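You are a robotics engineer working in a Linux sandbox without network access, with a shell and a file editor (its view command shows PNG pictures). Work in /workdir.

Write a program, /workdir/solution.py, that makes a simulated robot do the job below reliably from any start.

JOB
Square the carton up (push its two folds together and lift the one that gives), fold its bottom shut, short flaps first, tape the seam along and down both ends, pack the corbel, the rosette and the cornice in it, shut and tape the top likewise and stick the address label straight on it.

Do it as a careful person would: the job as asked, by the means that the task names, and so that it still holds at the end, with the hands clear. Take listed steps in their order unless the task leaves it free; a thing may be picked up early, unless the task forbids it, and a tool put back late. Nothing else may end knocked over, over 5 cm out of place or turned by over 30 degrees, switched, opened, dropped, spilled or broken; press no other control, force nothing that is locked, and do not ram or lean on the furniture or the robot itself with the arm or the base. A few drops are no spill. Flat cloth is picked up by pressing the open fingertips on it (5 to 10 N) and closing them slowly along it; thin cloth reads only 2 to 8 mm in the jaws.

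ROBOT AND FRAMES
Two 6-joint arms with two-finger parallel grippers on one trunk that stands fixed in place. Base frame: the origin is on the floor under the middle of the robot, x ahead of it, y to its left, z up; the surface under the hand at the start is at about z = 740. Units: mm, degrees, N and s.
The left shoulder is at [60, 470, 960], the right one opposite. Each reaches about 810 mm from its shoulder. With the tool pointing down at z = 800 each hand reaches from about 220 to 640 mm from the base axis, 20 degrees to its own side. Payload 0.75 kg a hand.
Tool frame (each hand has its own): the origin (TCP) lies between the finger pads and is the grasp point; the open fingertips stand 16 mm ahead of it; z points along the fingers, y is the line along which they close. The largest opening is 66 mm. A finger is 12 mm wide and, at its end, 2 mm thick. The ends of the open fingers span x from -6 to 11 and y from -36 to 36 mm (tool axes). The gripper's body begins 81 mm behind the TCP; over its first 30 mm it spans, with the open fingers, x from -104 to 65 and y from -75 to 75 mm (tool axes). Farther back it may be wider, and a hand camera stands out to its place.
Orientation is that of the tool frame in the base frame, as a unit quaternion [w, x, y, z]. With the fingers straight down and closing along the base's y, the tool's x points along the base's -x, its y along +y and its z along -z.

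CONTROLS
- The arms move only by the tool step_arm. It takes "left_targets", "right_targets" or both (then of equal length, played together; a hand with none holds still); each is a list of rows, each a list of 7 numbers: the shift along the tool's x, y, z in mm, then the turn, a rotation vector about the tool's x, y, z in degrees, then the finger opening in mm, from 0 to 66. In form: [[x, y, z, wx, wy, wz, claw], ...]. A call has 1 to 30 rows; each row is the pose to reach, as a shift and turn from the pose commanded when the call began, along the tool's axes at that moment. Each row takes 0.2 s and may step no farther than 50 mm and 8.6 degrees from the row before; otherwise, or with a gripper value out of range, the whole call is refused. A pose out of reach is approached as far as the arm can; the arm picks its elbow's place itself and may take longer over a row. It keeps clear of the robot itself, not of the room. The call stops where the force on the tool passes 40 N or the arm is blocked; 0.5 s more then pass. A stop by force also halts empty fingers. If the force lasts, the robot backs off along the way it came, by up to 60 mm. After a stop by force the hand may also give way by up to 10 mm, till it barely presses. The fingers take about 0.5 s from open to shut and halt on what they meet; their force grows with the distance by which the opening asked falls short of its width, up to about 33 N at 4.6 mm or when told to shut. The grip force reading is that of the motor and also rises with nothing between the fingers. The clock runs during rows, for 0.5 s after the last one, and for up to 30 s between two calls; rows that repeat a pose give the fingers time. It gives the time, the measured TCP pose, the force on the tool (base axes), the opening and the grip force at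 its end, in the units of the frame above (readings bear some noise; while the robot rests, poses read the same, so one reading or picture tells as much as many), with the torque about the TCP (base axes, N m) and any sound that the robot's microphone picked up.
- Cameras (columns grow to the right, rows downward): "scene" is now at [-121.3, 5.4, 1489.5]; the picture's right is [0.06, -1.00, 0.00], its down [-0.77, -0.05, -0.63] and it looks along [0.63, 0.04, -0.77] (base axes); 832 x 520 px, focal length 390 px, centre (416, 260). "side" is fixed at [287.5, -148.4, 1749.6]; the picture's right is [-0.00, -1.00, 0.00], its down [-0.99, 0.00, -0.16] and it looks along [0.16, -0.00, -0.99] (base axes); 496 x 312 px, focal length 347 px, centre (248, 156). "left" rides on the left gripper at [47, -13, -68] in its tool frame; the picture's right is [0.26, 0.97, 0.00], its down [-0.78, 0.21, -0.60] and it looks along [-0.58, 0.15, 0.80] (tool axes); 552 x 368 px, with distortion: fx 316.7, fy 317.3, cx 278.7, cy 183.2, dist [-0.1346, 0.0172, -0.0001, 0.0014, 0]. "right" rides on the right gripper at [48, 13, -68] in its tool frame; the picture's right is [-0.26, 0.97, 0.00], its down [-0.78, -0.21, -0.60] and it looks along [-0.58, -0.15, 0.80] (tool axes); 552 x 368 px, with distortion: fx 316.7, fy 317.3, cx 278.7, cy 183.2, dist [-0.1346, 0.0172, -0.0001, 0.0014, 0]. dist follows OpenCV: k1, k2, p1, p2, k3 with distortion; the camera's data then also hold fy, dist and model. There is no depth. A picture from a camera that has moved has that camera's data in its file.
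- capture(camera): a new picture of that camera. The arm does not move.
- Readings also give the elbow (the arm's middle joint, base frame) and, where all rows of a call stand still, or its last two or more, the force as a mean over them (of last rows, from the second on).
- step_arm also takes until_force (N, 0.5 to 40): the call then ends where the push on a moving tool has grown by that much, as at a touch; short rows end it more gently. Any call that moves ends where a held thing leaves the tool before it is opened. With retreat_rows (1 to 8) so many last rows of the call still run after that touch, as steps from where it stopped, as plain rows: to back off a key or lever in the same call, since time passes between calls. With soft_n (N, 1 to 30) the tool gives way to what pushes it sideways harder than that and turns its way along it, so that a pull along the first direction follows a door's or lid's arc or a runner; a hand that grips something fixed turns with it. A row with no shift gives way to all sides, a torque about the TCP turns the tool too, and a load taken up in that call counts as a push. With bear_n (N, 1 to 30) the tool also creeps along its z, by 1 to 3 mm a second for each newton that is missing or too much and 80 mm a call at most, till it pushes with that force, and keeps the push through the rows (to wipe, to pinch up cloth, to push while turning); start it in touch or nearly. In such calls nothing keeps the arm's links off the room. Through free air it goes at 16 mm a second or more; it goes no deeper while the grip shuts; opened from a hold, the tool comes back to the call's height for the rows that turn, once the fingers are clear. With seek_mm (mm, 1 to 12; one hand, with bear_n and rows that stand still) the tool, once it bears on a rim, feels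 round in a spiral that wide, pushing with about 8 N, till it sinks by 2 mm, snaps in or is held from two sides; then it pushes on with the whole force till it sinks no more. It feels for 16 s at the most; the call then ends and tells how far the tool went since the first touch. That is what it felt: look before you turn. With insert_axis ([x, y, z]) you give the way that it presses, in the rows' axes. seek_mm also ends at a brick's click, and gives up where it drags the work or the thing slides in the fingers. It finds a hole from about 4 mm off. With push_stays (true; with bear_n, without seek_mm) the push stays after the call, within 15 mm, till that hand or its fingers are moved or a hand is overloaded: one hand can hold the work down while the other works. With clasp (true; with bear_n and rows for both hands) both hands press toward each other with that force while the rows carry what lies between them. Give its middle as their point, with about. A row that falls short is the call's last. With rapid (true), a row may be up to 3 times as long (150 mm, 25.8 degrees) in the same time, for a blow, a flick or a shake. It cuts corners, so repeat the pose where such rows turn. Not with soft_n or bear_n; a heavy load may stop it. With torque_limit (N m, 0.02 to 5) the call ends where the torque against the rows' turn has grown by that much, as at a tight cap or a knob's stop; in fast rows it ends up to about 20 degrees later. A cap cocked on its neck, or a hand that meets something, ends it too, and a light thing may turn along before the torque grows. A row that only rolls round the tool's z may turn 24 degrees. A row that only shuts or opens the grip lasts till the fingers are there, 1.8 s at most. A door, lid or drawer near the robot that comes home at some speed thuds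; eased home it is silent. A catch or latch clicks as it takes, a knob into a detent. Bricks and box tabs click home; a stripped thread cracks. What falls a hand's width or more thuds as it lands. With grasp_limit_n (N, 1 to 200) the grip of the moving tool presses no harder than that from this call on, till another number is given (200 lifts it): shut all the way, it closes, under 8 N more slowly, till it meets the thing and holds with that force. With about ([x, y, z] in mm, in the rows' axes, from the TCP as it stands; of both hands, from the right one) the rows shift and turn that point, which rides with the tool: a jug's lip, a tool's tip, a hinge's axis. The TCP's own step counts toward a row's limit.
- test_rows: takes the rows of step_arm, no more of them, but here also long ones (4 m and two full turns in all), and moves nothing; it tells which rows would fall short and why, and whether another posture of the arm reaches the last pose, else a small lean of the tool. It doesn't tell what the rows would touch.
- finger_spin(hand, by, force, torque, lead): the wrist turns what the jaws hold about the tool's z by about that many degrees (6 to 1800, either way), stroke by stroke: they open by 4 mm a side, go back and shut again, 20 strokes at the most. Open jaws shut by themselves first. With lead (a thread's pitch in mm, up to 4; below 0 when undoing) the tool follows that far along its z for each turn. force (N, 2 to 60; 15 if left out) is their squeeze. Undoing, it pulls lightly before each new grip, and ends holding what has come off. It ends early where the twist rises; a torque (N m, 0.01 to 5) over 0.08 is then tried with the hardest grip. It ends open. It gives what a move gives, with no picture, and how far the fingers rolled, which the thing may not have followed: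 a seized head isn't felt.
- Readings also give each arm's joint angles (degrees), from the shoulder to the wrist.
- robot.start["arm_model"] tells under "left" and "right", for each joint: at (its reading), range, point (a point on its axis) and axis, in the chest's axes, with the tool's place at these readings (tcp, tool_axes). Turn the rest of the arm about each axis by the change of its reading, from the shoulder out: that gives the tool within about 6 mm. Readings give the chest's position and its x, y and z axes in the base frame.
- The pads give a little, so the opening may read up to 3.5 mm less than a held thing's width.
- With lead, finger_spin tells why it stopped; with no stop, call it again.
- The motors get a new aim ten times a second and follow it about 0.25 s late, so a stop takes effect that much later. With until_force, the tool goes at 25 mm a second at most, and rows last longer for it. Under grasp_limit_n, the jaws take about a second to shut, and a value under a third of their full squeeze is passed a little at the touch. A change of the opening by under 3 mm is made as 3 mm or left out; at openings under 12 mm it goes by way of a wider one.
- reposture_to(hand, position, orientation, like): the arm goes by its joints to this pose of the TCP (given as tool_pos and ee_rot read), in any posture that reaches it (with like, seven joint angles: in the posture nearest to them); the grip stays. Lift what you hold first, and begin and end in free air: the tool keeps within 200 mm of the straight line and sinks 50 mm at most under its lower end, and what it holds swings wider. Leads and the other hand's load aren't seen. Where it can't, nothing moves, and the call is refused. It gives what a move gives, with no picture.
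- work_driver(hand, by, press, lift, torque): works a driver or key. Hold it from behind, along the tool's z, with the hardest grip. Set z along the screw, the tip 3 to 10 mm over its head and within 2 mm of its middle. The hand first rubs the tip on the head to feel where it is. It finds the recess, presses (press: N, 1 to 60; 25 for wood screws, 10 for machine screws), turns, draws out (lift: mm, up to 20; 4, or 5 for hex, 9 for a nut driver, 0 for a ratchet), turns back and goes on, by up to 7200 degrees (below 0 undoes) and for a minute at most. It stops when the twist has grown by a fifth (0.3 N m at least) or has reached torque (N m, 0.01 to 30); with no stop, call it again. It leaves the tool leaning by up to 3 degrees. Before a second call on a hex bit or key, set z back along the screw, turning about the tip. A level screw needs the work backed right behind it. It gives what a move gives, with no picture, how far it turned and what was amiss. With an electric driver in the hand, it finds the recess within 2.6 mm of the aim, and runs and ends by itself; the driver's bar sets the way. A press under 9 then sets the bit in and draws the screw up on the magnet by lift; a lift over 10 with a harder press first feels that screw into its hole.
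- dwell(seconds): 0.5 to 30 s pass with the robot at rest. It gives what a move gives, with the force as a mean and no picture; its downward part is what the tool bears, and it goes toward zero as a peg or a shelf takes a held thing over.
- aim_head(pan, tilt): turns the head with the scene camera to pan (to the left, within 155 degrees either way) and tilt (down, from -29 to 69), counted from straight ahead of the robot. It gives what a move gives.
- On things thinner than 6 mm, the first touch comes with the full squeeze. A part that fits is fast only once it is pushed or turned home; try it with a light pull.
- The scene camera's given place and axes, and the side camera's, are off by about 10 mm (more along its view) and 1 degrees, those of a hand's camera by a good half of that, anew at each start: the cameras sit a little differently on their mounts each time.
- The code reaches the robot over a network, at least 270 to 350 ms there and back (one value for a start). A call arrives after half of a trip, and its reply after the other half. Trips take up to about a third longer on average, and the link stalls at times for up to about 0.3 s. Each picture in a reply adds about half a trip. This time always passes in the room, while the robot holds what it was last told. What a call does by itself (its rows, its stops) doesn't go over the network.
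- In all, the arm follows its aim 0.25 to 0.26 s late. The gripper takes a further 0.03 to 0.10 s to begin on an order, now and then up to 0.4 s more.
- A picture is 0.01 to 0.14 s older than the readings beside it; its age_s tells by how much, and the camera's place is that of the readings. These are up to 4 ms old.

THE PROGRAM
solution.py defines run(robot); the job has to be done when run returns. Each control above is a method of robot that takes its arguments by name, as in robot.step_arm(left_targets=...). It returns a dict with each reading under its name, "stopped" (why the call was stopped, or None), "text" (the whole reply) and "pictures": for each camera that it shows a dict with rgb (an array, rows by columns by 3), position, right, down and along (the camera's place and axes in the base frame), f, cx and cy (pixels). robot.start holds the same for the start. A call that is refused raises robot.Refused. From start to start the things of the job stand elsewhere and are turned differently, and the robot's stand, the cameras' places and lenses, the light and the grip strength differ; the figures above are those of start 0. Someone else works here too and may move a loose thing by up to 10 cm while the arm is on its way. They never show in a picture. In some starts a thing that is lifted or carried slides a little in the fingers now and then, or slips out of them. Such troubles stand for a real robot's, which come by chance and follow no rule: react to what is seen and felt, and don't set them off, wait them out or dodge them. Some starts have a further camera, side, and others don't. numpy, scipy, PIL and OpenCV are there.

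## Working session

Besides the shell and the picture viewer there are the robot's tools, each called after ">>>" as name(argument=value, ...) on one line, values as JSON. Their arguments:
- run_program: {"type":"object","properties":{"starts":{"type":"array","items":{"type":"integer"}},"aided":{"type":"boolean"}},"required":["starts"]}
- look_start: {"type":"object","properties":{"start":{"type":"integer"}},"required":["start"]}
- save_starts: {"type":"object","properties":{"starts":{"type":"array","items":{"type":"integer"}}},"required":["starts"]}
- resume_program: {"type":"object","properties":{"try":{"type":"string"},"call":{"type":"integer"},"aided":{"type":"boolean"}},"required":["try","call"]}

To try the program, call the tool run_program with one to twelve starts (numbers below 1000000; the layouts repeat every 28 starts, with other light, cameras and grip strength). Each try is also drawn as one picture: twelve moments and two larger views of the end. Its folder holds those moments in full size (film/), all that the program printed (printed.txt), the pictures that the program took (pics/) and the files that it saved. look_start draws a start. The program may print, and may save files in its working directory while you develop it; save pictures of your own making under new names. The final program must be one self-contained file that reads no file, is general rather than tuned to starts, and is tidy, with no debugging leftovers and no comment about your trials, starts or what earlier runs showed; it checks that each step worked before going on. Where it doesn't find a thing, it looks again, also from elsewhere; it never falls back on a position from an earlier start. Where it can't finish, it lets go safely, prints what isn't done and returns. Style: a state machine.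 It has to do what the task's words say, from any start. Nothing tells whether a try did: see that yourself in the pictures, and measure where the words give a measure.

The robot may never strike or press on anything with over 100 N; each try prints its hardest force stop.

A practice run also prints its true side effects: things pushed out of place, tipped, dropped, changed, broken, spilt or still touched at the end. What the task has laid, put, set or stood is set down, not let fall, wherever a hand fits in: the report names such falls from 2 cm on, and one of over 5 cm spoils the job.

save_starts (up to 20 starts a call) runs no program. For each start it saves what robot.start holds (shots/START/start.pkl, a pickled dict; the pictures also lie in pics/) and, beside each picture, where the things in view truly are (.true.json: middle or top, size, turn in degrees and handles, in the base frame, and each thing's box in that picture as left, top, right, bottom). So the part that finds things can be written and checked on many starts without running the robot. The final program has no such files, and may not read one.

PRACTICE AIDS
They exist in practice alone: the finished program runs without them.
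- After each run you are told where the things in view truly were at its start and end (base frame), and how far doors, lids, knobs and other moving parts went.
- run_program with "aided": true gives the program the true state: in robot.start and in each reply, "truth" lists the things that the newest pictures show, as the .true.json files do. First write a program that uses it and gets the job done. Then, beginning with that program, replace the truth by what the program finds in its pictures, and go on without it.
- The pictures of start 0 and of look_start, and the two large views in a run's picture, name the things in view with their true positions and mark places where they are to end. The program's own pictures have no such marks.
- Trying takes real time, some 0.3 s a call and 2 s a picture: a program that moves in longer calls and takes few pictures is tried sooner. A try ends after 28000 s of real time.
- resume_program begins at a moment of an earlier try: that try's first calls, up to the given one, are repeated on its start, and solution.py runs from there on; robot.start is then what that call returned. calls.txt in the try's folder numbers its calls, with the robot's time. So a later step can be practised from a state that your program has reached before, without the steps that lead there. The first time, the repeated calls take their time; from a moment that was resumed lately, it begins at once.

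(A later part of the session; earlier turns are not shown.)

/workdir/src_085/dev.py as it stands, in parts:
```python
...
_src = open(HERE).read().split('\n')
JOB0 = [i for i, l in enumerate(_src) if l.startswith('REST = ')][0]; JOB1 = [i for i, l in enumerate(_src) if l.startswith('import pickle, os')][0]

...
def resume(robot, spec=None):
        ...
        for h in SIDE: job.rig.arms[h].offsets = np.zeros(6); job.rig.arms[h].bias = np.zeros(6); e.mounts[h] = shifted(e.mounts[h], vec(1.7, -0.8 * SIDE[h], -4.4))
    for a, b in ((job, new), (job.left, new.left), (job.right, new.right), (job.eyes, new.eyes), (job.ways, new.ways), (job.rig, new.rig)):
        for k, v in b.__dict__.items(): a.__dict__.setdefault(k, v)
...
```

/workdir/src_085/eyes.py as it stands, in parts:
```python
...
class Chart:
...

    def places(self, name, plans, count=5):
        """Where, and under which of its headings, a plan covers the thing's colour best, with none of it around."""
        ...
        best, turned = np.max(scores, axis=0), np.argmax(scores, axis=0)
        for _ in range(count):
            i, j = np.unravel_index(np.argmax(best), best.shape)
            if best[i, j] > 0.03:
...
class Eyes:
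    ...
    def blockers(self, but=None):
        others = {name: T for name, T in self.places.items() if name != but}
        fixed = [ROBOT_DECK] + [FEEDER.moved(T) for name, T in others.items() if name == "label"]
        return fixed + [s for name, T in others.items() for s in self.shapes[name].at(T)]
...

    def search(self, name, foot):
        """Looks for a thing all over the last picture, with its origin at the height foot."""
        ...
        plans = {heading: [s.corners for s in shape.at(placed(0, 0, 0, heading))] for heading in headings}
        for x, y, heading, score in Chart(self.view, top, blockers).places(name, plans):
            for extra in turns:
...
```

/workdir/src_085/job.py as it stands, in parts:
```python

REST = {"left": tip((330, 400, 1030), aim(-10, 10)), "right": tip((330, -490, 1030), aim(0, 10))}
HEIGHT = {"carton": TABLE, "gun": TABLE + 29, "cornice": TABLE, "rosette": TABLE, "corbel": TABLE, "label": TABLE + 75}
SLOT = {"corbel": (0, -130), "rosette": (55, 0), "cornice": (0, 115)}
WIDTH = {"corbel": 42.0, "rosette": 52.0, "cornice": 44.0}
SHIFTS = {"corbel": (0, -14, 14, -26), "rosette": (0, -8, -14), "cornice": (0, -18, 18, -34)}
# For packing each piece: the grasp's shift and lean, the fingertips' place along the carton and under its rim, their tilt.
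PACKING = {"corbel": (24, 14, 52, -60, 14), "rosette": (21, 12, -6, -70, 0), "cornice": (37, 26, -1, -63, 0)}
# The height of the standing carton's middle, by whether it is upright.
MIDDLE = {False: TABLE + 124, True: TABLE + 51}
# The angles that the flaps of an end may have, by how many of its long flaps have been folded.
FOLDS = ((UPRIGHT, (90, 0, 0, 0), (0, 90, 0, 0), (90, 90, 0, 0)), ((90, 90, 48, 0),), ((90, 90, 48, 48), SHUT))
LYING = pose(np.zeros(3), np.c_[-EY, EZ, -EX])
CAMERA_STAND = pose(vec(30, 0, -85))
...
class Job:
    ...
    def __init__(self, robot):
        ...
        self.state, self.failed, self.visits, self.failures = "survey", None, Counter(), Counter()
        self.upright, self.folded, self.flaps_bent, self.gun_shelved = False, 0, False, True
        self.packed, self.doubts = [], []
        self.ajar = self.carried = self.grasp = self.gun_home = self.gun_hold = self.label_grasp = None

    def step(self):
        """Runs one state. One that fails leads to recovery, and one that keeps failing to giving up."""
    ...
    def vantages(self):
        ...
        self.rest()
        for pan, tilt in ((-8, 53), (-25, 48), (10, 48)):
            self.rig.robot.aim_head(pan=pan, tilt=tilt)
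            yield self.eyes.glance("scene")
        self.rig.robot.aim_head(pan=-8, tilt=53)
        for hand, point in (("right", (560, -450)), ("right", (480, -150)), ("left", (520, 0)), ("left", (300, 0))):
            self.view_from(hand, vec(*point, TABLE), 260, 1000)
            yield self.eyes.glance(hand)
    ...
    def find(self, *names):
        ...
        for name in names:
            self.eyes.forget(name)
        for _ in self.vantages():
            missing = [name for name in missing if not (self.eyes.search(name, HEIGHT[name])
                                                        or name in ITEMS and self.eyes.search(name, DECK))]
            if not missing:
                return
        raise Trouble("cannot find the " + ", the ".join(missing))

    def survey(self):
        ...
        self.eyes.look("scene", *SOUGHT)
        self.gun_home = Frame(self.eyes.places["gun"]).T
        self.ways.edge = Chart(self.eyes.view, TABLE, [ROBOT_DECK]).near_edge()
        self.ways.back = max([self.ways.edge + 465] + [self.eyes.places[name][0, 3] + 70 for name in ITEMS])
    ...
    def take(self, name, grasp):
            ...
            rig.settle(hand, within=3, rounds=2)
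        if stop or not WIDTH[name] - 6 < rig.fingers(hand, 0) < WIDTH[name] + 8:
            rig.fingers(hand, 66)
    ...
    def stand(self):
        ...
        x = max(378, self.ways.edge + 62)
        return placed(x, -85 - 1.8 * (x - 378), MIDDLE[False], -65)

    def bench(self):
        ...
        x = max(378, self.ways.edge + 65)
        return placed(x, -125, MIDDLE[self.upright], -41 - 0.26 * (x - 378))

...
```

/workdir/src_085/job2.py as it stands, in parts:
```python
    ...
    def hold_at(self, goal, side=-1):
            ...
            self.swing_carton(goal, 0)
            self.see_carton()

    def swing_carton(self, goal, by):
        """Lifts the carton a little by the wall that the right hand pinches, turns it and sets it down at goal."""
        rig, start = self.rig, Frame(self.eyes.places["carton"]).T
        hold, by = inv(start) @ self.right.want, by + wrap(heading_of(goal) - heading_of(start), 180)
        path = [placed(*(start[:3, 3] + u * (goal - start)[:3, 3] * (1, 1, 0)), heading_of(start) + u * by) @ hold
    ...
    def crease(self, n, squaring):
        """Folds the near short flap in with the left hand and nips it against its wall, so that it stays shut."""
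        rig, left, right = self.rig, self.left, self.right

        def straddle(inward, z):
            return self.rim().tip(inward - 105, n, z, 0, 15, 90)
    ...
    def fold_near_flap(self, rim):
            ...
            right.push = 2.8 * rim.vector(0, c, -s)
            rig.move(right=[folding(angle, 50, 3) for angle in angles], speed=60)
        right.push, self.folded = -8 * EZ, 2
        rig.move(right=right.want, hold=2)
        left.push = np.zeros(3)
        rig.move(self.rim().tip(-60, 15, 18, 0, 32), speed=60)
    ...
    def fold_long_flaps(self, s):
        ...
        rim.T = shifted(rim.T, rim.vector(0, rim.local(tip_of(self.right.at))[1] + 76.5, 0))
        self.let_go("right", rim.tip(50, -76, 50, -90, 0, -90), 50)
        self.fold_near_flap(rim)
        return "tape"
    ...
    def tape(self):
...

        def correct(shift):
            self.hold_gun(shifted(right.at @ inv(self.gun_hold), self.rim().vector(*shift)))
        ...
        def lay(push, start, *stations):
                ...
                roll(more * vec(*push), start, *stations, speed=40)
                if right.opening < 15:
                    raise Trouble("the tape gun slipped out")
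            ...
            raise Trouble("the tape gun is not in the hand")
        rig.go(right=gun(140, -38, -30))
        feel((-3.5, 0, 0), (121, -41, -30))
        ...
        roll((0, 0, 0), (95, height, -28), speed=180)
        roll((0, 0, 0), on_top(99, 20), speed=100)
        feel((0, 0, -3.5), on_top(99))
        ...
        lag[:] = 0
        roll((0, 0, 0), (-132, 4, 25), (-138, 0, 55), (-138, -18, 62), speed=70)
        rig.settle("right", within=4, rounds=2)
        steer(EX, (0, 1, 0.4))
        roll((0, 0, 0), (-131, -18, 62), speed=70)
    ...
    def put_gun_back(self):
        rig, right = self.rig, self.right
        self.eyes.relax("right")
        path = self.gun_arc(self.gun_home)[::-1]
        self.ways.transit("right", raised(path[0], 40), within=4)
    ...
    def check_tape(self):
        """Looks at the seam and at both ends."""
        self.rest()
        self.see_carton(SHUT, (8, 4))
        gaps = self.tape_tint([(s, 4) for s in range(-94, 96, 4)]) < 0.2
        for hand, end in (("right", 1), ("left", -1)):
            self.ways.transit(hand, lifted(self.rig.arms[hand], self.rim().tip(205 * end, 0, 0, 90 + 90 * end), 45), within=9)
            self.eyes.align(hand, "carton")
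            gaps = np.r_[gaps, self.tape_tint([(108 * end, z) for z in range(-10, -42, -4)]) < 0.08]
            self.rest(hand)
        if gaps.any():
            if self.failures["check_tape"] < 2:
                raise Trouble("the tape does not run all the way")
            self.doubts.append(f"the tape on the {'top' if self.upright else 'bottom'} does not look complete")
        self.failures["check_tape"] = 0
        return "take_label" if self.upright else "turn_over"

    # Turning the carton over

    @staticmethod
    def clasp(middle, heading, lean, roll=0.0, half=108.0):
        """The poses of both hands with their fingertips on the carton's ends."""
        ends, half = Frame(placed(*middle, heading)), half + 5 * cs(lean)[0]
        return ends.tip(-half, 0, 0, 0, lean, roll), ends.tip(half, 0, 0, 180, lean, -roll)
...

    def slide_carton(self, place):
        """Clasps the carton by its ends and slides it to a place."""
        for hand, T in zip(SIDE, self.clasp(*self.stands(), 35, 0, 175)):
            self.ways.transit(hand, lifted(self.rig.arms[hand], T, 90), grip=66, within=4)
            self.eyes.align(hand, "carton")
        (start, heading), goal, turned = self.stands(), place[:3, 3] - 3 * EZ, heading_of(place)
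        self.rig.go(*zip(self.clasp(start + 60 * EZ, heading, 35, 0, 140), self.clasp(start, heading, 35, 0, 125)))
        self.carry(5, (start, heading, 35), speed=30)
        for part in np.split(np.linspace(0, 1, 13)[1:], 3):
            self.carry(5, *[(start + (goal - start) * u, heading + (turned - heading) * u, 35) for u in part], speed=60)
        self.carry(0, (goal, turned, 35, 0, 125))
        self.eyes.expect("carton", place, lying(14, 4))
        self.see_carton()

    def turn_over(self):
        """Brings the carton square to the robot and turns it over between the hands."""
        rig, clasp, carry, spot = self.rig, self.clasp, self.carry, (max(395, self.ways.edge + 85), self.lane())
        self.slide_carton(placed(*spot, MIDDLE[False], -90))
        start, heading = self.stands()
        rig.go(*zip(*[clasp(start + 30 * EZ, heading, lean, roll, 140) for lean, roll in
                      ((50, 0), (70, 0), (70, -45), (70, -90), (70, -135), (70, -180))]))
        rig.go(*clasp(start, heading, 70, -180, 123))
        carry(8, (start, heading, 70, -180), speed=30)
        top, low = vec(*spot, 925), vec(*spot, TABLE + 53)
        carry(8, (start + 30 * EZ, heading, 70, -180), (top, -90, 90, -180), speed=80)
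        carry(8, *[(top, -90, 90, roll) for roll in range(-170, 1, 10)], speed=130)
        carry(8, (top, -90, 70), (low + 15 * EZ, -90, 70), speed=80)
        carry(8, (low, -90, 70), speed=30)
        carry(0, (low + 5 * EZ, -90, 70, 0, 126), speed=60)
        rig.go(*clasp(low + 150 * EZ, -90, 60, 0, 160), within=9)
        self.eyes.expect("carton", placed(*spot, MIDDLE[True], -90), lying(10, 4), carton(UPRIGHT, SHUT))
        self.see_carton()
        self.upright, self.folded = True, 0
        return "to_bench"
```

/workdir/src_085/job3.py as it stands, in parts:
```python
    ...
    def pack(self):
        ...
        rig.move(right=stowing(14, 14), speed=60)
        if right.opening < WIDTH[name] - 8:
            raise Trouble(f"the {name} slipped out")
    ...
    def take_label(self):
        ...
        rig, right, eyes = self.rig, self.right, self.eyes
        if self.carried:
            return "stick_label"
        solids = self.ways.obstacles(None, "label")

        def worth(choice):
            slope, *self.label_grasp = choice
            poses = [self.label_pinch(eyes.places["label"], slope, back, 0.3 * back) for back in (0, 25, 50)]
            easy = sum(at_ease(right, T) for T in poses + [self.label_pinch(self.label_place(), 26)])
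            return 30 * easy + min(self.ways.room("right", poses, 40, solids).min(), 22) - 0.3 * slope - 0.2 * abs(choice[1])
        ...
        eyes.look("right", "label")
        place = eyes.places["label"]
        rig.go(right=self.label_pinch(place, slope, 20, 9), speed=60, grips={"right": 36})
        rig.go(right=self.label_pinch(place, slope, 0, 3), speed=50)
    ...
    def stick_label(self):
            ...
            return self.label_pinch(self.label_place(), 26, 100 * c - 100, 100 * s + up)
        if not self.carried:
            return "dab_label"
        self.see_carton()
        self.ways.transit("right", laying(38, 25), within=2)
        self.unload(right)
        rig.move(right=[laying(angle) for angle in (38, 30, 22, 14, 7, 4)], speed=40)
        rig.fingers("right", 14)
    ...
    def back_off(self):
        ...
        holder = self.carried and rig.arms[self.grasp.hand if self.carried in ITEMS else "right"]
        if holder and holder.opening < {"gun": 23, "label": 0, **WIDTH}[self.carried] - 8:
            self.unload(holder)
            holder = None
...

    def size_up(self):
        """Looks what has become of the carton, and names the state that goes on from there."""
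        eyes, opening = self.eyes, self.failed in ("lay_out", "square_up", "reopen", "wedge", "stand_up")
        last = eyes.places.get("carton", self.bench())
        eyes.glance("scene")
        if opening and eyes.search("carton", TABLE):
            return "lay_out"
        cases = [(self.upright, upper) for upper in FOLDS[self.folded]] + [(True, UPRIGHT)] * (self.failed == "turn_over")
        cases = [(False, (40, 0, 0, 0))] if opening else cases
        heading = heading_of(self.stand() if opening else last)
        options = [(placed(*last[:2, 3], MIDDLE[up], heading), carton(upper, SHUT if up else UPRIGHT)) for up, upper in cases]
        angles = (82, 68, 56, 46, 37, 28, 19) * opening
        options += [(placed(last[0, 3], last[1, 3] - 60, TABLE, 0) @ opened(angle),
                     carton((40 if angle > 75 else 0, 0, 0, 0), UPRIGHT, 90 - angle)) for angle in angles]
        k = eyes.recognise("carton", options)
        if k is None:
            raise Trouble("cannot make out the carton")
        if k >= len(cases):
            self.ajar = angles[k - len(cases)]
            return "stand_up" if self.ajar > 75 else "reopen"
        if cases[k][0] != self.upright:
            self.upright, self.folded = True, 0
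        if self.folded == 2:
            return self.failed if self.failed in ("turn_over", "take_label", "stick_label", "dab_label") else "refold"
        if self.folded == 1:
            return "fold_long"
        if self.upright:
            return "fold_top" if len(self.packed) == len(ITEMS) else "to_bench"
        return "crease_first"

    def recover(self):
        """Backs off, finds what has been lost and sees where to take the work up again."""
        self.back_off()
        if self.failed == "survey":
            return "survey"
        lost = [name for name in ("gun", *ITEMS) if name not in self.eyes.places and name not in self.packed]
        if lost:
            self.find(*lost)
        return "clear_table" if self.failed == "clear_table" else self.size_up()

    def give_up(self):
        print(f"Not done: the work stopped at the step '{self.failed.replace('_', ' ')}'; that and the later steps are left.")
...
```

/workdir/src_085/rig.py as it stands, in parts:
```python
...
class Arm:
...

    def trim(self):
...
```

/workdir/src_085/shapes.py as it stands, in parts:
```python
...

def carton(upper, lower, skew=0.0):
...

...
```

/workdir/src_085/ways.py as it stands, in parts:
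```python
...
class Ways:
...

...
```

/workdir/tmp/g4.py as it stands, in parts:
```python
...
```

View /workdir/tmp/m1.png

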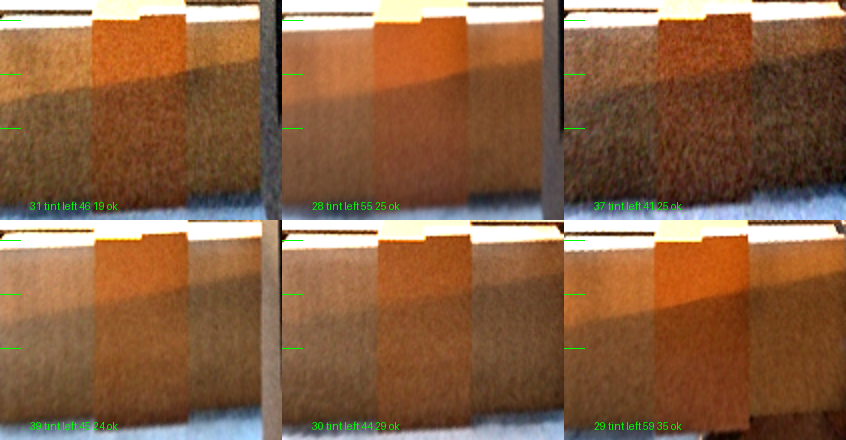

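```bash
cd /workdir; cat > tmp/e13.py <<'E'
exec(open('/workdir/tmp/sub.py').read())
# arm model
sub('rig','''    def trim(self):''','''    def bound(self):
        """At rest in free air no joint lies farther than its friction from where its load puts it; the rest is sag."""
        q = inverse(self.hand, self.told, self.q)
        if q is not None:
            off, band = self.q - q - np.delete(self.terms(self.q_want) * self.give, 1, 1).sum(1), self.give[:, 1] + 0.1
            self.give[:, 3] += np.clip(off - np.clip(off, -band, band), -1.5, 1.5)
            self.keep_order()

    def trim(self):''')
sub('job2','''        def correct(shift):''','''        def hover(*stations, **options):
            """Comes to rest clear of the carton, which shows how the arm sags under the gun."""
            right.push = np.zeros(3)
            rig.go(right=[gun(*station) for station in stations], **options)
            right.bound()

        def correct(shift):''')
sub('job2','rig.go(right=gun(140, -38, -30))','hover((140, -38, -30), within=2)')
sub('job2','roll((0, 0, 0), on_top(99, 20), speed=100)','hover(on_top(99, 23), speed=100, within=5)')
sub('job2','''        roll((0, 0, 0), (-132, 4, 25), (-138, 0, 55), (-138, -18, 62), speed=70)
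        rig.settle("right", within=4, rounds=2)
''','''        hover((-132, 4, 25), (-138, 0, 55), (-138, -18, 62), speed=70, within=4)
''')
sub('job2','for z in range(-10, -42, -4)]','for z in (-9, -13, -17, -21, -31, -33, -35, -37)]')
# letting go of the near wall
sub('job2','''        self.let_go("right", rim.tip(50, -76, 50, -90, 0, -90), 50)
''','''        self.let_go("right", raised(self.right.want, 30), 13)
        self.rig.move(right=rim.tip(50, -76, 50, -90, 0, -90), speed=100, grips={"right": 50}, hold=2)
''')
sub('job2','''            rig.move(right=[folding(angle, 50, 3) for angle in angles], speed=60)
''','''            rig.move(right=[folding(angle, 50, 3) for angle in angles], speed=60)
            if gap(right.at, right.want)[0] > 25:
                raise Trouble("the second long flap jams")
''')
sub('job','''((90, 90, 48, 0),), ((90, 90, 48, 48), SHUT))''','''((90, 90, 48, 0),),
         ((90, 90, 48, 0), (90, 90, 48, 48), SHUT))''')
# turning over
sub('job','''# The height of the standing carton's middle, by whether it is upright.
MIDDLE = {False: TABLE + 124, True: TABLE + 51}''','''# The height of the carton's middle, by how far it has been turned over from standing on its top flaps.
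MIDDLE = {0: TABLE + 124, 90: TABLE + 78, 180: TABLE + 51, 270: TABLE + 78}''')
sub('job','self.upright, self.folded, self.flaps_bent, self.gun_shelved = False, 0, False, True','self.turned, self.folded, self.flaps_bent, self.gun_shelved = 0, 0, False, True')
sub('job','''    def step(self):''','''    @property
    def upright(self):
        return self.turned == 180

    def step(self):''')
sub('job','MIDDLE[False], -65','MIDDLE[0], -65')
sub('job','MIDDLE[self.upright]','MIDDLE[self.turned]')
sub('shapes','''def carton(upper, lower, skew=0.0):
    """The opened carton about its middle. For each end, the angles of its flaps at -s, +s, +n and -n."""''','''def carton(upper, lower, skew=0.0, roll=0.0):
    """The opened carton about its middle, rolled about its length. For each end, the angles of its flaps at -s, +s, +n and -n."""''')
sub('shapes','s.moved(shear) for','s.moved(pose(np.zeros(3), turn(EX, roll)) @ shear) for')
s=open('/workdir/src/job2.py').read()
i=s.index('    def slide_carton(self, place):')
s=s[:i]+'''    def slide_carton(self, place):
        """Clasps the carton by its ends and slides it to a place."""
        arms = self.left, self.right
        lean = next((lean for lean in (35, 24, 13) if all(
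            margin(arm.joints(T)) > 2 and stretch(arm, T) < 596 for arm, T in zip(arms, self.clasp(*self.stands(), lean, 0, 140)))), 35)
        for arm, T in zip(arms, self.clasp(*self.stands(), lean, 0, 175)):
            self.ways.transit(arm.hand, lifted(arm, T, 90), grip=66, within=4)
            self.eyes.align(arm.hand, "carton")
        (start, heading), goal, turned = self.stands(), place[:3, 3] - 3 * EZ, heading_of(place)
        self.rig.go(*[[lifted(arm, wide, 60), close] for arm, wide, close in
                      zip(arms, self.clasp(start, heading, lean, 0, 140), self.clasp(start, heading, lean, 0, 125))])
        self.carry(5, (start, heading, lean), speed=30)
        for part in np.split(np.linspace(0, 1, 13)[1:], 3):
            self.carry(5, *[(start + (goal - start) * u, heading + (turned - heading) * u, lean + (35 - lean) * u) for u in part],
                       speed=60)
        self.carry(0, (goal, turned, 35, 0, 125))
        self.eyes.expect("carton", place, lying(14, 4))
        self.see_carton()

    def turn_over(self):
        """Brings the carton square to the robot and turns it over between the hands; one on its side, by a quarter."""
        rig, clasp, carry, spot = self.rig, self.clasp, self.carry, (max(395, self.ways.edge + 85), self.lane())
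        self.slide_carton(placed(*spot, MIDDLE[self.turned], -90))
        (start, heading), by = self.stands(), 90 if self.turned else 180
        turned = (self.turned + by) % 360
        rig.go(*zip(*[clasp(start + 30 * EZ, heading, lean, roll, 140)
                      for lean, roll in [(50, 0)] + [(70, -roll) for roll in range(0, by + 1, 45)]]))
        rig.go(*clasp(start, heading, 70, -by, 123))
        carry(10, (start, heading, 70, -by), speed=30)
        top, low = vec(*spot, 925), vec(*spot, MIDDLE[turned] + 2)
        carry(10, (start + 30 * EZ, heading, 70, -by), (top, -90, 90, -by), speed=80)
        carry(10, *[(top, -90, 90, roll) for roll in range(10 - by, 1, 10)], speed=110)
        carry(10, (top, -90, 70), (low + 15 * EZ, -90, 70), speed=80)
        carry(10, (low, -90, 70), speed=30)
        carry(0, (low + 5 * EZ, -90, 70, 0, 126), speed=60)
        rig.go(*clasp(vec(*spot, TABLE + 203), -90, 60, 0, 160), within=9)
        self.eyes.expect("carton", placed(*spot, MIDDLE[turned], -90), lying(10, 4), carton(SHUT, UPRIGHT, 0, turned))
        self.eyes.glance("scene")
        if not self.eyes.spot("carton", 0.63):
            self.rest()
            return self.which_way_up()
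        return self.turned_to(turned)

    def which_way_up(self):
        """Looks how far the carton has been turned over."""
        last = self.eyes.places["carton"]
        self.eyes.glance("scene")
        k = self.eyes.recognise("carton", [(placed(*last[:2, 3], height, heading_of(last)), carton(SHUT, UPRIGHT, 0, turned))
                                           for turned, height in MIDDLE.items()])
        if k is None:
            raise Trouble("cannot make out the carton")
        return self.turned_to(list(MIDDLE)[k])

    def turned_to(self, turned):
        self.turned = turned
        if not self.upright:
            return "turn_over"
        self.folded = 0
        return "to_bench"
'''
open('/workdir/src/job2.py','w').write(s)
s=open('/workdir/src/job3.py').read()
i,j=s.index('    def size_up(self):'),s.index('    def recover(self):')
s=s[:i]+'''    def size_up(self):
        """Looks what has become of the carton, and names the state that goes on from there."""
        eyes, opening = self.eyes, self.failed in ("lay_out", "square_up", "reopen", "wedge", "stand_up")
        last = eyes.places.get("carton", self.bench())
        eyes.glance("scene")
        if opening and eyes.search("carton", TABLE):
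            return "lay_out"
        folds, angles = (((40, 0, 0, 0),), (82, 68, 56, 46, 37, 28, 19)) if opening else (FOLDS[self.folded], ())
        standing = placed(*last[:2, 3], MIDDLE[self.turned], heading_of(self.stand() if opening else last))
        k = eyes.recognise("carton", [(standing, self.box(upper)) for upper in folds]
                           + [(placed(last[0, 3], last[1, 3] - 60, TABLE, 0) @ opened(angle),
                               carton((40 if angle > 75 else 0, 0, 0, 0), UPRIGHT, 90 - angle)) for angle in angles])
        if k is None:
            raise Trouble("cannot make out the carton")
        if k >= len(folds):
            self.ajar = angles[k - len(folds)]
            return "stand_up" if self.ajar > 75 else "reopen"
        self.folded = np.count_nonzero(folds[k][2:])
        if self.folded == 2:
            return "refold"
        if self.folded == 1:
            return "fold_long"
        if self.upright:
            return "fold_top" if len(self.packed) == len(ITEMS) else "to_bench"
        return "crease_first"

    def recover(self):
        """Backs off, finds what has been lost and sees where to take the work up again."""
        self.back_off()
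        if self.failed == "survey":
            return "survey"
        lost = [name for name in ("gun", *ITEMS) if name not in self.eyes.places and name not in self.packed]
        if lost:
            self.find(*lost)
        if self.failed == "turn_over":
            return self.which_way_up()
        if self.failed in ("take_label", "stick_label", "dab_label"):
            return self.look_for_label()
        return "clear_table" if self.failed == "clear_table" else self.size_up()

'''+s[s.index('    def give_up(self):'):]
open('/workdir/src/job3.py','w').write(s)
# label
sub('job3','''            poses = [self.label_pinch(eyes.places["label"], slope, back, 0.3 * back) for back in (0, 25, 50)]
            easy = sum(at_ease(right, T) for T in poses + [self.label_pinch(self.label_place(), 26)])''','''            poses = [self.label_pinch(eyes.places["label"], slope, *way) for way in ((0, 0), (25, 8), (50, 15), (65, 115))]
            easy = sum(at_ease(right, T) for T in poses + [self.label_pinch(self.label_place(), 26)])''')
sub('job3','''        if self.carried:
            return "stick_label"
        solids =''','''        solids =''')
sub('job3','''        if not self.carried:
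            return "dab_label"
        self.see_carton()
        self.ways.transit("right", laying(38, 25), within=2)
        self.unload(right)
''','''        self.see_carton()
        self.ways.transit("right", laying(38, 25), within=2)
        self.unload(right)
        if self.eyes.look("scene", "label"):
            raise Trouble("the label is still on its feeder")
''')
sub('job3','rig, left, right = self.rig, self.left, self.right\n\n        def laying','rig, right = self.rig, self.right\n\n        def laying')
sub('job3','''        self.rest()
        return "dab_label"

    def dab_label(self):
        """Presses the label on, row by row."""
        rig, right, eyes = self.rig, self.right, self.eyes
        eyes.expect("label", self.label_place(), lying(8, 5, 1.5))
        if "label" not in eyes.look("scene", "carton", "label"):
            raise Trouble("the label does not lie on the carton")
        label = Frame(eyes.places["label"] @ placed(0, 0, 0, 90))
''','''        self.rest()
        return self.look_for_label()

    def look_for_label(self):
        """Names the state that goes on from where the label is: in the hand, on the carton or on its feeder."""
        eyes = self.eyes
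        if self.carried:
            return "stick_label"
        self.see_carton(doubt=(6, 3))
        for state, place, doubt in (("dab_label", self.label_place(), lying(8, 5, 1.5)), ("take_label", self.feeder, lying(5, 3)),
                                    ("dab_label", self.label_place(), lying(22, 12, 1.5))):
            eyes.expect("label", place, doubt)
            if eyes.spot("label", 0.6):
                return state
        raise Trouble("cannot find the label")

    def dab_label(self):
        """Presses the label on, row by row, and looks whether it lies straight."""
        rig, right, eyes = self.rig, self.right, self.eyes
        label = Frame(eyes.places["label"] @ placed(0, 0, 0, 90))
''')
sub('job3','''        self.rest()
        return "done"

    # Recovering''','''        self.rest()
        eyes.loosen("label", lying(3, 2))
        if "label" not in eyes.look("scene", "carton", "label"):
            raise Trouble("the label has not stayed on the carton")
        if abs(wrap(heading_of(eyes.places["label"]) - self.rim().heading, 90)) > 5:
            self.doubts.append("the label is not straight")
        return "done"

    # Recovering''')
sub('job3','''        place = eyes.places["label"]
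        rig.go(right=self.label_pinch(place, slope, 20, 9)''','''        place = self.feeder = eyes.places["label"]
        rig.go(right=self.label_pinch(place, slope, 20, 9)''')
sub('job','''        self.gun_home = Frame(self.eyes.places["gun"]).T
        self.ways.edge''','''        self.gun_home, self.feeder = Frame(self.eyes.places["gun"]).T, self.eyes.places["label"]
        self.ways.edge''')
sub('job','self.gun_hold = self.label_grasp = None','self.gun_hold = self.feeder = self.label_grasp = None')
# pieces
sub('job','WIDTH[name] - 6 < rig.fingers','WIDTH[name] - 11 < rig.fingers')
sub('job','''            self.eyes.forget(name)
            raise Trouble(f"the grip missed''','''            self.eyes.loosen(name, lying(8, 10))
            raise Trouble(f"the grip missed''')
sub('job','.opening < WIDTH[name] - 8:','.opening < EMPTY:')
sub('job3','.opening < WIDTH[name] - 8:','.opening < EMPTY:')
sub('job2','right.opening < 15:','right.opening < EMPTY:')
sub('job','SHIFTS = {','EMPTY = 15.0\nSHIFTS = {')
sub('job3','''        if holder and holder.opening < {"gun": 23, "label": 0, **WIDTH}[self.carried] - 8:
''','''        if holder and self.carried != "label" and holder.opening < EMPTY:
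            if self.failed == "pack" and (np.abs(self.rim().local(tip_of(holder.at))[:2]) < (100, 70)).all():
                self.packed.append(self.carried)
                self.doubts.append(f"the {self.carried} slipped from the fingers over the carton")
''')
sub('job','''        for pan, tilt in ((-8, 53), (-25, 48), (10, 48)):''','''        for pan, tilt in ((-8, 53), (-25, 48), (10, 48), (0, 69)):''')
sub('job','''        self.rig.robot.aim_head(pan=-8, tilt=53)
        for hand, point in (("right", (560, -450)), ("right", (480, -150)), ("left", (520, 0)), ("left", (300, 0))):
''','''        for hand, point in (("right", (560, -450)), ("right", (480, -150)), ("left", (520, 0)), ("left", (300, 0)),
                            ("right", (60, -60)), ("left", (60, 60))):
''')
sub('job','''            missing = [name for name in missing if not (self.eyes.search(name, HEIGHT[name])
                                                        or name in ITEMS and self.eyes.search(name, DECK))]
            if not missing:
                return
        raise Trouble("cannot find the " + ", the ".join(missing))''','''            missing = [name for name in missing if not (self.eyes.search(name, HEIGHT[name], 720 if name in ITEMS else 800)
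                                                        or name in ITEMS and self.eyes.search(name, DECK, 190))]
            if not missing:
                break
        self.rig.robot.aim_head(pan=-8, tilt=53)
        if missing:
            raise Trouble("cannot find the " + ", the ".join(missing))''')
sub('eyes','def search(self, name, foot):','def search(self, name, foot, farthest=800.0):')
sub('eyes','''Chart(self.view, top, blockers).places(name, plans):''','''Chart(self.view, top, blockers).places(name, plans, 5, farthest):''')
sub('eyes','def places(self, name, plans, count=5):','def places(self, name, plans, count, farthest=800.0):')
sub('eyes','''        for _ in range(count):
            i, j''','''        best[self.xs > farthest] = -1
        for _ in range(count):
            i, j''')
# detour
s=open('/workdir/src/ways.py').read()
i=s.index('    def transit(')
s=s[:i]+'''    def plan(self, arm, T, opening):
        """The lowest way to T that is free; None if there is none."""
        hand, solids, best, way = arm.hand, self.obstacles(arm.hand), -29.0, None
        for path in self.routes(arm, T, arm.joints(T)):
            path = [arm.want] + path
            elbow = [elbow_room(hand, q) + 15 for q in arm.follow(path[1:], arm.q_want)[1]]
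            room = np.minimum(self.room(hand, path, opening, solids), np.resize(elbow, len(path)))
            run = np.cumsum([0] + [np.dot(gap(A, B), (1, 2)) for A, B in zip(path, path[1:])])
            spare = (room - np.minimum(32, np.minimum(room[0] + 0.15 * run, room[-1] + 0.15 * (run[-1] - run)))).min()
            if spare > best + 3:
                best, way = spare, path[1:]
            if best > -8:
                break
        return way

    def transit(self, hand, T, grip=None, speed=170.0, within=1.5):
        """Goes to T; if there is no free way straight there, by way of the hand's resting place."""
        arm = self.rig.arms[hand]
        self.eyes.relax(hand)
        if margin(arm.joints(T)) < 0:
            raise Trouble(f"the {hand} hand cannot reach {np.round(tip_of(T))}")
        grip = arm.grip if grip is None else grip
        way = self.plan(arm, T, max(arm.opening, grip))
        if way is None and min(gap(REST[hand], P)[0] for P in (T, arm.want)) > 30:
            self.transit(hand, REST[hand], within=8)
            way = self.plan(arm, T, max(arm.opening, grip))
        if way is None:
            raise Trouble(f"there is no free way for the {hand} hand")
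        self.rig.go(**{hand: way}, speed=speed, within=within, grips={hand: max(grip, arm.grip)})
        arm.grip = grip
'''
s='\n\nREST = {"left": tip((330, 400, 1030), aim(-10, 10)), "right": tip((330, -490, 1030), aim(0, 10))}\n'+s
open('/workdir/src/ways.py','w').write(s)
sub('job','REST = {"left": tip((330, 400, 1030), aim(-10, 10)), "right": tip((330, -490, 1030), aim(0, 10))}\n','')
sub('dev',"l.startswith('REST = ')","l.startswith('HEIGHT = ')")
sub('dev','''    for a, b in ((job, new), (job.left''','''    job.__dict__.setdefault('turned', 180 * job.__dict__.pop('upright', 0)); job.__dict__.setdefault('feeder', job.eyes.places.get('label'))
    for a, b in ((job, new), (job.left''')
E
python3 tmp/e13.py && sed -i "s/    fresh(job.eyes); job.failures/    job.__dict__.setdefault('turned',180*job.__dict__.pop('upright',0)); job.__dict__.setdefault('feeder',job.eyes.places.get('label'))\n    fresh(job.eyes); job.failures/" tmp/dry.py; cat tmp/w10.py; cat tmp/t4.py; cat tmp/g2.py
```

```text
from w8 import *
import time
Rig.read=lambda *a:None
def synth(k, base='/workdir/runs/080_start0/mark_0013.pkl'):
    job=load(base); T=truth(k)
    for h in SIDE: job.eyes.errors[h]=np.zeros(6); job.rig.arms[h].correct(np.zeros(6),np.zeros(6))
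    job.ways.edge={0:240,15:240,23:240,26:240,27:240,1:290,8:290,14:290,22:340}.get(k,190); job.ways.back=job.ways.edge+465
    for n in ITEMS:
        t=T.get(n)
        if t: job.eyes.places[n]=placed(*t['centre'][:2],740,t['yaw']); job.ways.back=max(job.ways.back,t['centre'][0]+70)
        else: job.eyes.places[n]=placed(*SLOT[n],DECK,90)
    t=T.get('carton')
    if t: job.eyes.places['carton']=placed(*(vec(*t['centre'][:2])+75*vec(*cs(t['yaw']))),740,t['yaw']+90)
    else: job.eyes.places['carton']=placed(job.ways.edge+200,-215,740,0)
    t=T['address label']; job.eyes.places['label']=placed(*t['centre'][:2],815,t['yaw'])
    t=T.get('red tape gun')
    job.eyes.places['gun']=job.gun_home=pose(vec(*t['centre'][:2],769),turn(EZ,t['yaw']))@pose(vec(140.5,-49.5,0)) if t else placed(713,-528,769,14) if k==22 else placed(job.ways.edge+348,-565,769,2)
    return job
def take(self,name,g):
    print('  take',name,g.hand,'sh',g.shift,'a',g.askew,'l',g.lean,'t',g.tilt,end=';') if self.state=='clear_table' and (g.cost>3) else 0; return _take(self,name,g)
_take=Job.take; Job.take=take
_dn=Job.shove
def dn(self,name): print('  SHOVE',name,end=';'); return _dn(self,name)
Job.shove=dn
if __name__=='__main__':
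  for k in map(int,sys.argv[2:]) if len(sys.argv)>2 else range(28):
    t=time.time(); print('###',k,end=' '); job=synth(k); VERB[0]=int(os.environ.get('V',0)); run(job,sys.argv[1]); print(f'{time.time()-t:.0f}s')
exec(open('/workdir/tmp/g4.py').read())
import time
exec(open('/workdir/tmp/lib.py').read())   # undo the stubs
for k in (9,10,11,13,3,6):
    L=open(f'/workdir/runs/083_start{k}/log.txt').read().split('\n'); i=[n for n,l in enumerate(L) if 'TROUBLE' in l]
    failed=L[i[0]].split()[2]; n=int(L[i[1]].split()[1]); fs=[f for f in sorted(glob.glob(f'/workdir/runs/083_start{k}/eye_*.pkl')) if int(L[i[0]].split()[1])<int(f[-8:-4])<n]
    if not fs: print(k,'none'); continue
    e,t=eye(fs[-1]); job=load(sorted(glob.glob(f'/workdir/runs/083_start{k}/mark_0*.pkl'))[-1]); e.rig=job.rig; job.eyes=e; e.glance=lambda s:None; job.failed=failed; t0=time.time()
    try: r=job.size_up()
    except Trouble as x: r=x
    P=e.places.get('carton',np.eye(4)); print(k,failed,'->',r,getattr(job,'ajar',0),ints(P[:3,3]),f'h{heading_of(P):.0f} {time.time()-t0:.0f}s',[l[10:110] for l in L if l.startswith('  end')][1])
exec(open('/workdir/tmp/dry.py').read())
import glob
from PIL import Image
def eye(f):
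    p,cam,free,truth=pickle.load(open(f,'rb')); e=unplain(p,{}); c=object.__new__(Camera); c.__dict__.update(cam); v=View(c); v.free=free.astype(np.float32); e.view=v; fresh(e); return e,truth
if __name__=='__main__':
  ims=[]
  for f in ['081_start0/eye_0379','081_start3/eye_0385','081_start3/eye_0279']+[g[14:-4] for g in sorted(glob.glob('/workdir/runs/07[5-9]_start17/eye_07*'))[:0]]:
    e,t=eye(f'/workdir/runs/{f}.pkl'); F=Frame(e.places['carton'],48)
    u=np.arange(-190,109,1.0); n=np.arange(-76,77,1.0)
    P=np.array([[F.point(max(a,-108),b,4+min(a+108,0)) for a in u] for b in n[::-1]])
    im=e.view.camera.sample(P); ims.append((255*(im/255.)**0.7).astype(np.uint8))
    L=e.view.camera.sample(P,e.view.log); 
    for name,w in (('r-b',(1,0,-1)),('g-b',(0,1,-1)),('grey',(.33,.33,.33))):
        X=L@np.float32(w); mid=X[np.abs(n)<14].mean(0); side=X[(np.abs(n)>36)&(np.abs(n)<58)].mean(0)
        print(f[9:],name,' '.join(f'{100*x:.0f}' for x in (mid-side)[:290].reshape(-1,10).mean(1)))
  Image.fromarray(np.hstack(ims)).resize((1346,230)).save('/workdir/tmp/m1.png')
```

```bash
cd /workdir; cat > tmp/e14.py <<'E'
exec(open('/workdir/tmp/sub.py').read())
sub('eyes','for name, T in others.items() if name == "label"]','for name, T in others.items() if name == "label" and T[2, 3] < TABLE + 87]')
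sub('job3','''        if self.eyes.look("scene", "label"):
''','''        self.eyes.glance("scene")
        if self.eyes.spot("label", 0.7, False):
''')
E
python3 tmp/e14.py; cd tmp; cat > t8.py <<'E'
exec(open('/workdir/tmp/g4.py').read())
import time
exec(open('/workdir/tmp/lib.py').read())   # undo the stubs
def mk(run,n):
    f=[f for f in sorted(glob.glob(f'/workdir/runs/{run}/eye_*.pkl')) if int(f[-8:-4])>=n][0]
    e,t=eye(f); job=load([m for m in sorted(glob.glob(f'/workdir/runs/{run}/mark_0*.pkl')) if int(m[-8:-4])<=n][-1]); e.rig=job.rig; job.eyes=e; e.glance=lambda s:None; return job,f[-8:-4]+e.source
def tell(job,fn):
    t0=time.time()
    try: r=fn()
    except Trouble as x: r=x
    P=job.eyes.places.get('carton',np.eye(4)); return f'{r} turned {job.turned} folded {job.folded} {ints(P[:3,3])} h{heading_of(P):.0f} {time.time()-t0:.0f}s'
for run,n in (('085_start38',381),('085_start38',396),('085_start38',365),('085_start29',382),('085_start29',352),('085_start35',385)):
    job,f=mk(run,n); print(run,f,tell(job,job.which_way_up))
job,f=mk('085_start32',560); job.failed='fold_top'; print(f,job.folded,tell(job,job.size_up))
for k in (28,29,30,31,34,35,37):
    L=[l.split() for l in open(f'/workdir/runs/085_start{k}/log.txt') if l.startswith('==')]
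    n1=int([l for l in L if l[3]=='stick_label'][0][1]); n2=int([l for l in L if l[3]=='dab_label'][0][1]); n0=int([l for l in L if l[3]=='take_label'][0][1])
    job,f=mk(f'085_start{k}',n1); feeder=job.eyes.places['label']; q=[job.eyes.fit('label').quality]
    job,f=mk(f'085_start{k}',n2); job.feeder=feeder; job.eyes.expect('label',feeder,lying(5,3)); q+=[job.eyes.fit('label').quality]
    r=tell(job,job.look_for_label); print(k,np.round(q,2),r,f"{wrap(heading_of(job.eyes.places['label']) - job.rim().heading, 90):.1f}", ints(job.rim().local(job.eyes.places['label'][:3,3])))
E
python3 t8.py; grep -n "def wrap" -A3 ../src/kin.py
```

```text
085_start38 0381scene turn_over turned 90 folded 2 (369 -123 818) h-91 6s
085_start38 0399scene turn_over turned 90 folded 0 (376 -115 818) h-92 5s
085_start38 0365scene turn_over turned 0 folded 2 (409 -119 864) h-89 4s
085_start29 0382scene to_bench turned 180 folded 0 (386 -126 791) h-89 5s
085_start29 0355left turn_over turned 0 folded 2 (373 -122 864) h-37 7s
085_start35 0388scene to_bench turned 180 folded 0 (379 -121 791) h-41 5s
0562scene 2 refold turned 180 folded 2 (416 -79 791) h-20 3s
28 [0. 1.] dab_label turned 180 folded 2 (377 -132 794) h-41 1s 0.7 (4 -31 3)
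29 [0. 1.] dab_label turned 180 folded 2 (372 -131 795) h-41 1s 0.8 (4 -32 3)
30 [0. 1.] dab_label turned 180 folded 2 (380 -134 795) h-40 1s 1.0 (5 -29 3)
31 [0. 1.] dab_label turned 180 folded 2 (380 -128 793) h-36 0s 0.6 (5 -31 3)
34 [0. 1.] dab_label turned 180 folded 2 (378 -130 792) h-42 0s 0.2 (5 -31 3)
35 [0. 1.] dab_label turned 180 folded 2 (379 -117 793) h-47 0s -0.1 (8 -40 3)
37 [0. 1.] dab_label turned 180 folded 2 (374 -131 792) h-39 0s 0.6 (7 -30 3)
71:def wrap(a, period=360.0):
72-    return (a + period / 2) % period - period / 2
73-
74-
```

```bash
cd /workdir/tmp; V=1 python3 w10.py done 5 22 2>&1 | tail -20; cat > t5.py <<'E'
exec(open('dry.py').read())
import glob
job=load(sorted(glob.glob('../runs/085_start33/mark_066*.pkl'))[0]); Eyes.spot=lambda self,name,q=0.48,widely=True: widely
print(run(job,'done'), job.state)
job=load('../runs/085_start33/mark_0644.pkl'); print(run(job,'done'), job.state, job.label_grasp)
job=load('../runs/085_start38/mark_0349.pkl')
for t in (90,270):
    job.state='turn_over'; job.turned=t; job.eyes.expect('carton',placed(425,-118,MIDDLE[t],-91),lying(3,3),carton(SHUT,UPRIGHT,0,t)); print(t,run(job,'to_bench'),job.turned)
job=load(sorted(glob.glob('../runs/085_start32/mark_056*.pkl'))[0]); print(job.state, ints(job.eyes.places['carton'][:3,3])); job.state='refold'; print(run(job,'tape'))
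E
python3 t5.py
```

```text
### 5   take corbel right sh -14 a 0 l 38 t 0;TROUBLE the label is still on its feeder ['stick_label:2285']
21s
### 22   take cornice left sh 0 a 0 l 38 t 0;   ! r 19 tip (558 -455 1010) st580 q4 65 m2 other222 body197 tape:2022
TROUBLE the label is still on its feeder ['stick_label:2285']
16s
True done
True done [12, -90]
90 True 180
270 True 180
refold (416 -79 791)
TROUBLE the right hand cannot reach [ 499. -148.  818.] ['refold:1879', 'slide_carton:2123', 'go:808', 'move:746', 'check:657']
False
```

```bash
cd /workdir/tmp; cat > t5.py <<'E'
exec(open('dry.py').read())
import glob
job=load(sorted(glob.glob('../runs/085_start32/mark_056*.pkl'))[0])
for lean in (35,24,13,0):
  for half in (140,125,108):
    print(lean,half,[(round(margin(a.joints(T))),round(stretch(a,T)), None if a.joints(T) is None else ints(a.joints(T))) for a,T in zip((job.left,job.right),job.clasp(*job.stands(),lean,0,half))])
E
python3 t5.py; sed -i 's/print(k,np.round(q,2),r,/print(k,[f"{x:.2f}" for x in q],r,/; s/^for run,n in (/for run,n in 0*(/' t8.py; sed -i 's/q+=\[job.eyes.fit(.label.).quality\]/F=job.eyes.fit("label"); q+=[F.quality,F.count]/' t8.py; python3 t8.py | cut -c1-60
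```

```text
35 140 [(31, 469, '(78 39 90 -49 42 97)'), (-90, 679, None)]
35 125 [(29, 477, '(76 41 87 -48 42 94)'), (-90, 669, None)]
35 108 [(28, 487, '(75 42 84 -46 43 91)'), (-90, 657, None)]
24 140 [(30, 490, '(74 40 83 -29 47 77)'), (-90, 656, None)]
24 125 [(28, 499, '(73 42 80 -28 47 74)'), (-90, 646, None)]
24 108 [(27, 509, '(71 43 77 -27 48 72)'), (-90, 635, None)]
13 140 [(27, 514, '(71 43 75 -13 56 62)'), (-90, 631, None)]
13 125 [(25, 524, '(69 45 71 -13 57 60)'), (-90, 622, None)]
13 108 [(23, 535, '(68 47 67 -12 59 58)'), (-90, 611, None)]
0 140 [(21, 546, '(67 49 62 -1 70 52)'), (2, 602, '(34 68 24 2 89 -125)')]
0 125 [(19, 557, '(66 51 58 -1 72 51)'), (7, 594, '(35 63 35 2 84 -124)')]
0 108 [(16, 569, '(64 54 51 -1 75 49)'), (11, 584, '(37 59 42 2 80 -123)')]
0562scene 2 refold turned 180 folded 2 (416 -79 791) h-20 3s
28 ['0.22', '0.73', '41.74'] dab_label turned 180 folded 2 (
29 ['0.15', '0.68', '36.84'] dab_label turned 180 folded 2 (
30 ['0.00', '0.69', '37.40'] dab_label turned 180 folded 2 (
31 ['0.26', '0.68', '34.53'] dab_label turned 180 folded 2 (
34 ['0.21', '0.64', '28.61'] dab_label turned 180 folded 2 (
35 ['0.00', '0.69', '30.94'] dab_label turned 180 folded 2 (
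37 ['0.04', '0.74', '30.89'] dab_label turned 180 folded 2 (
```

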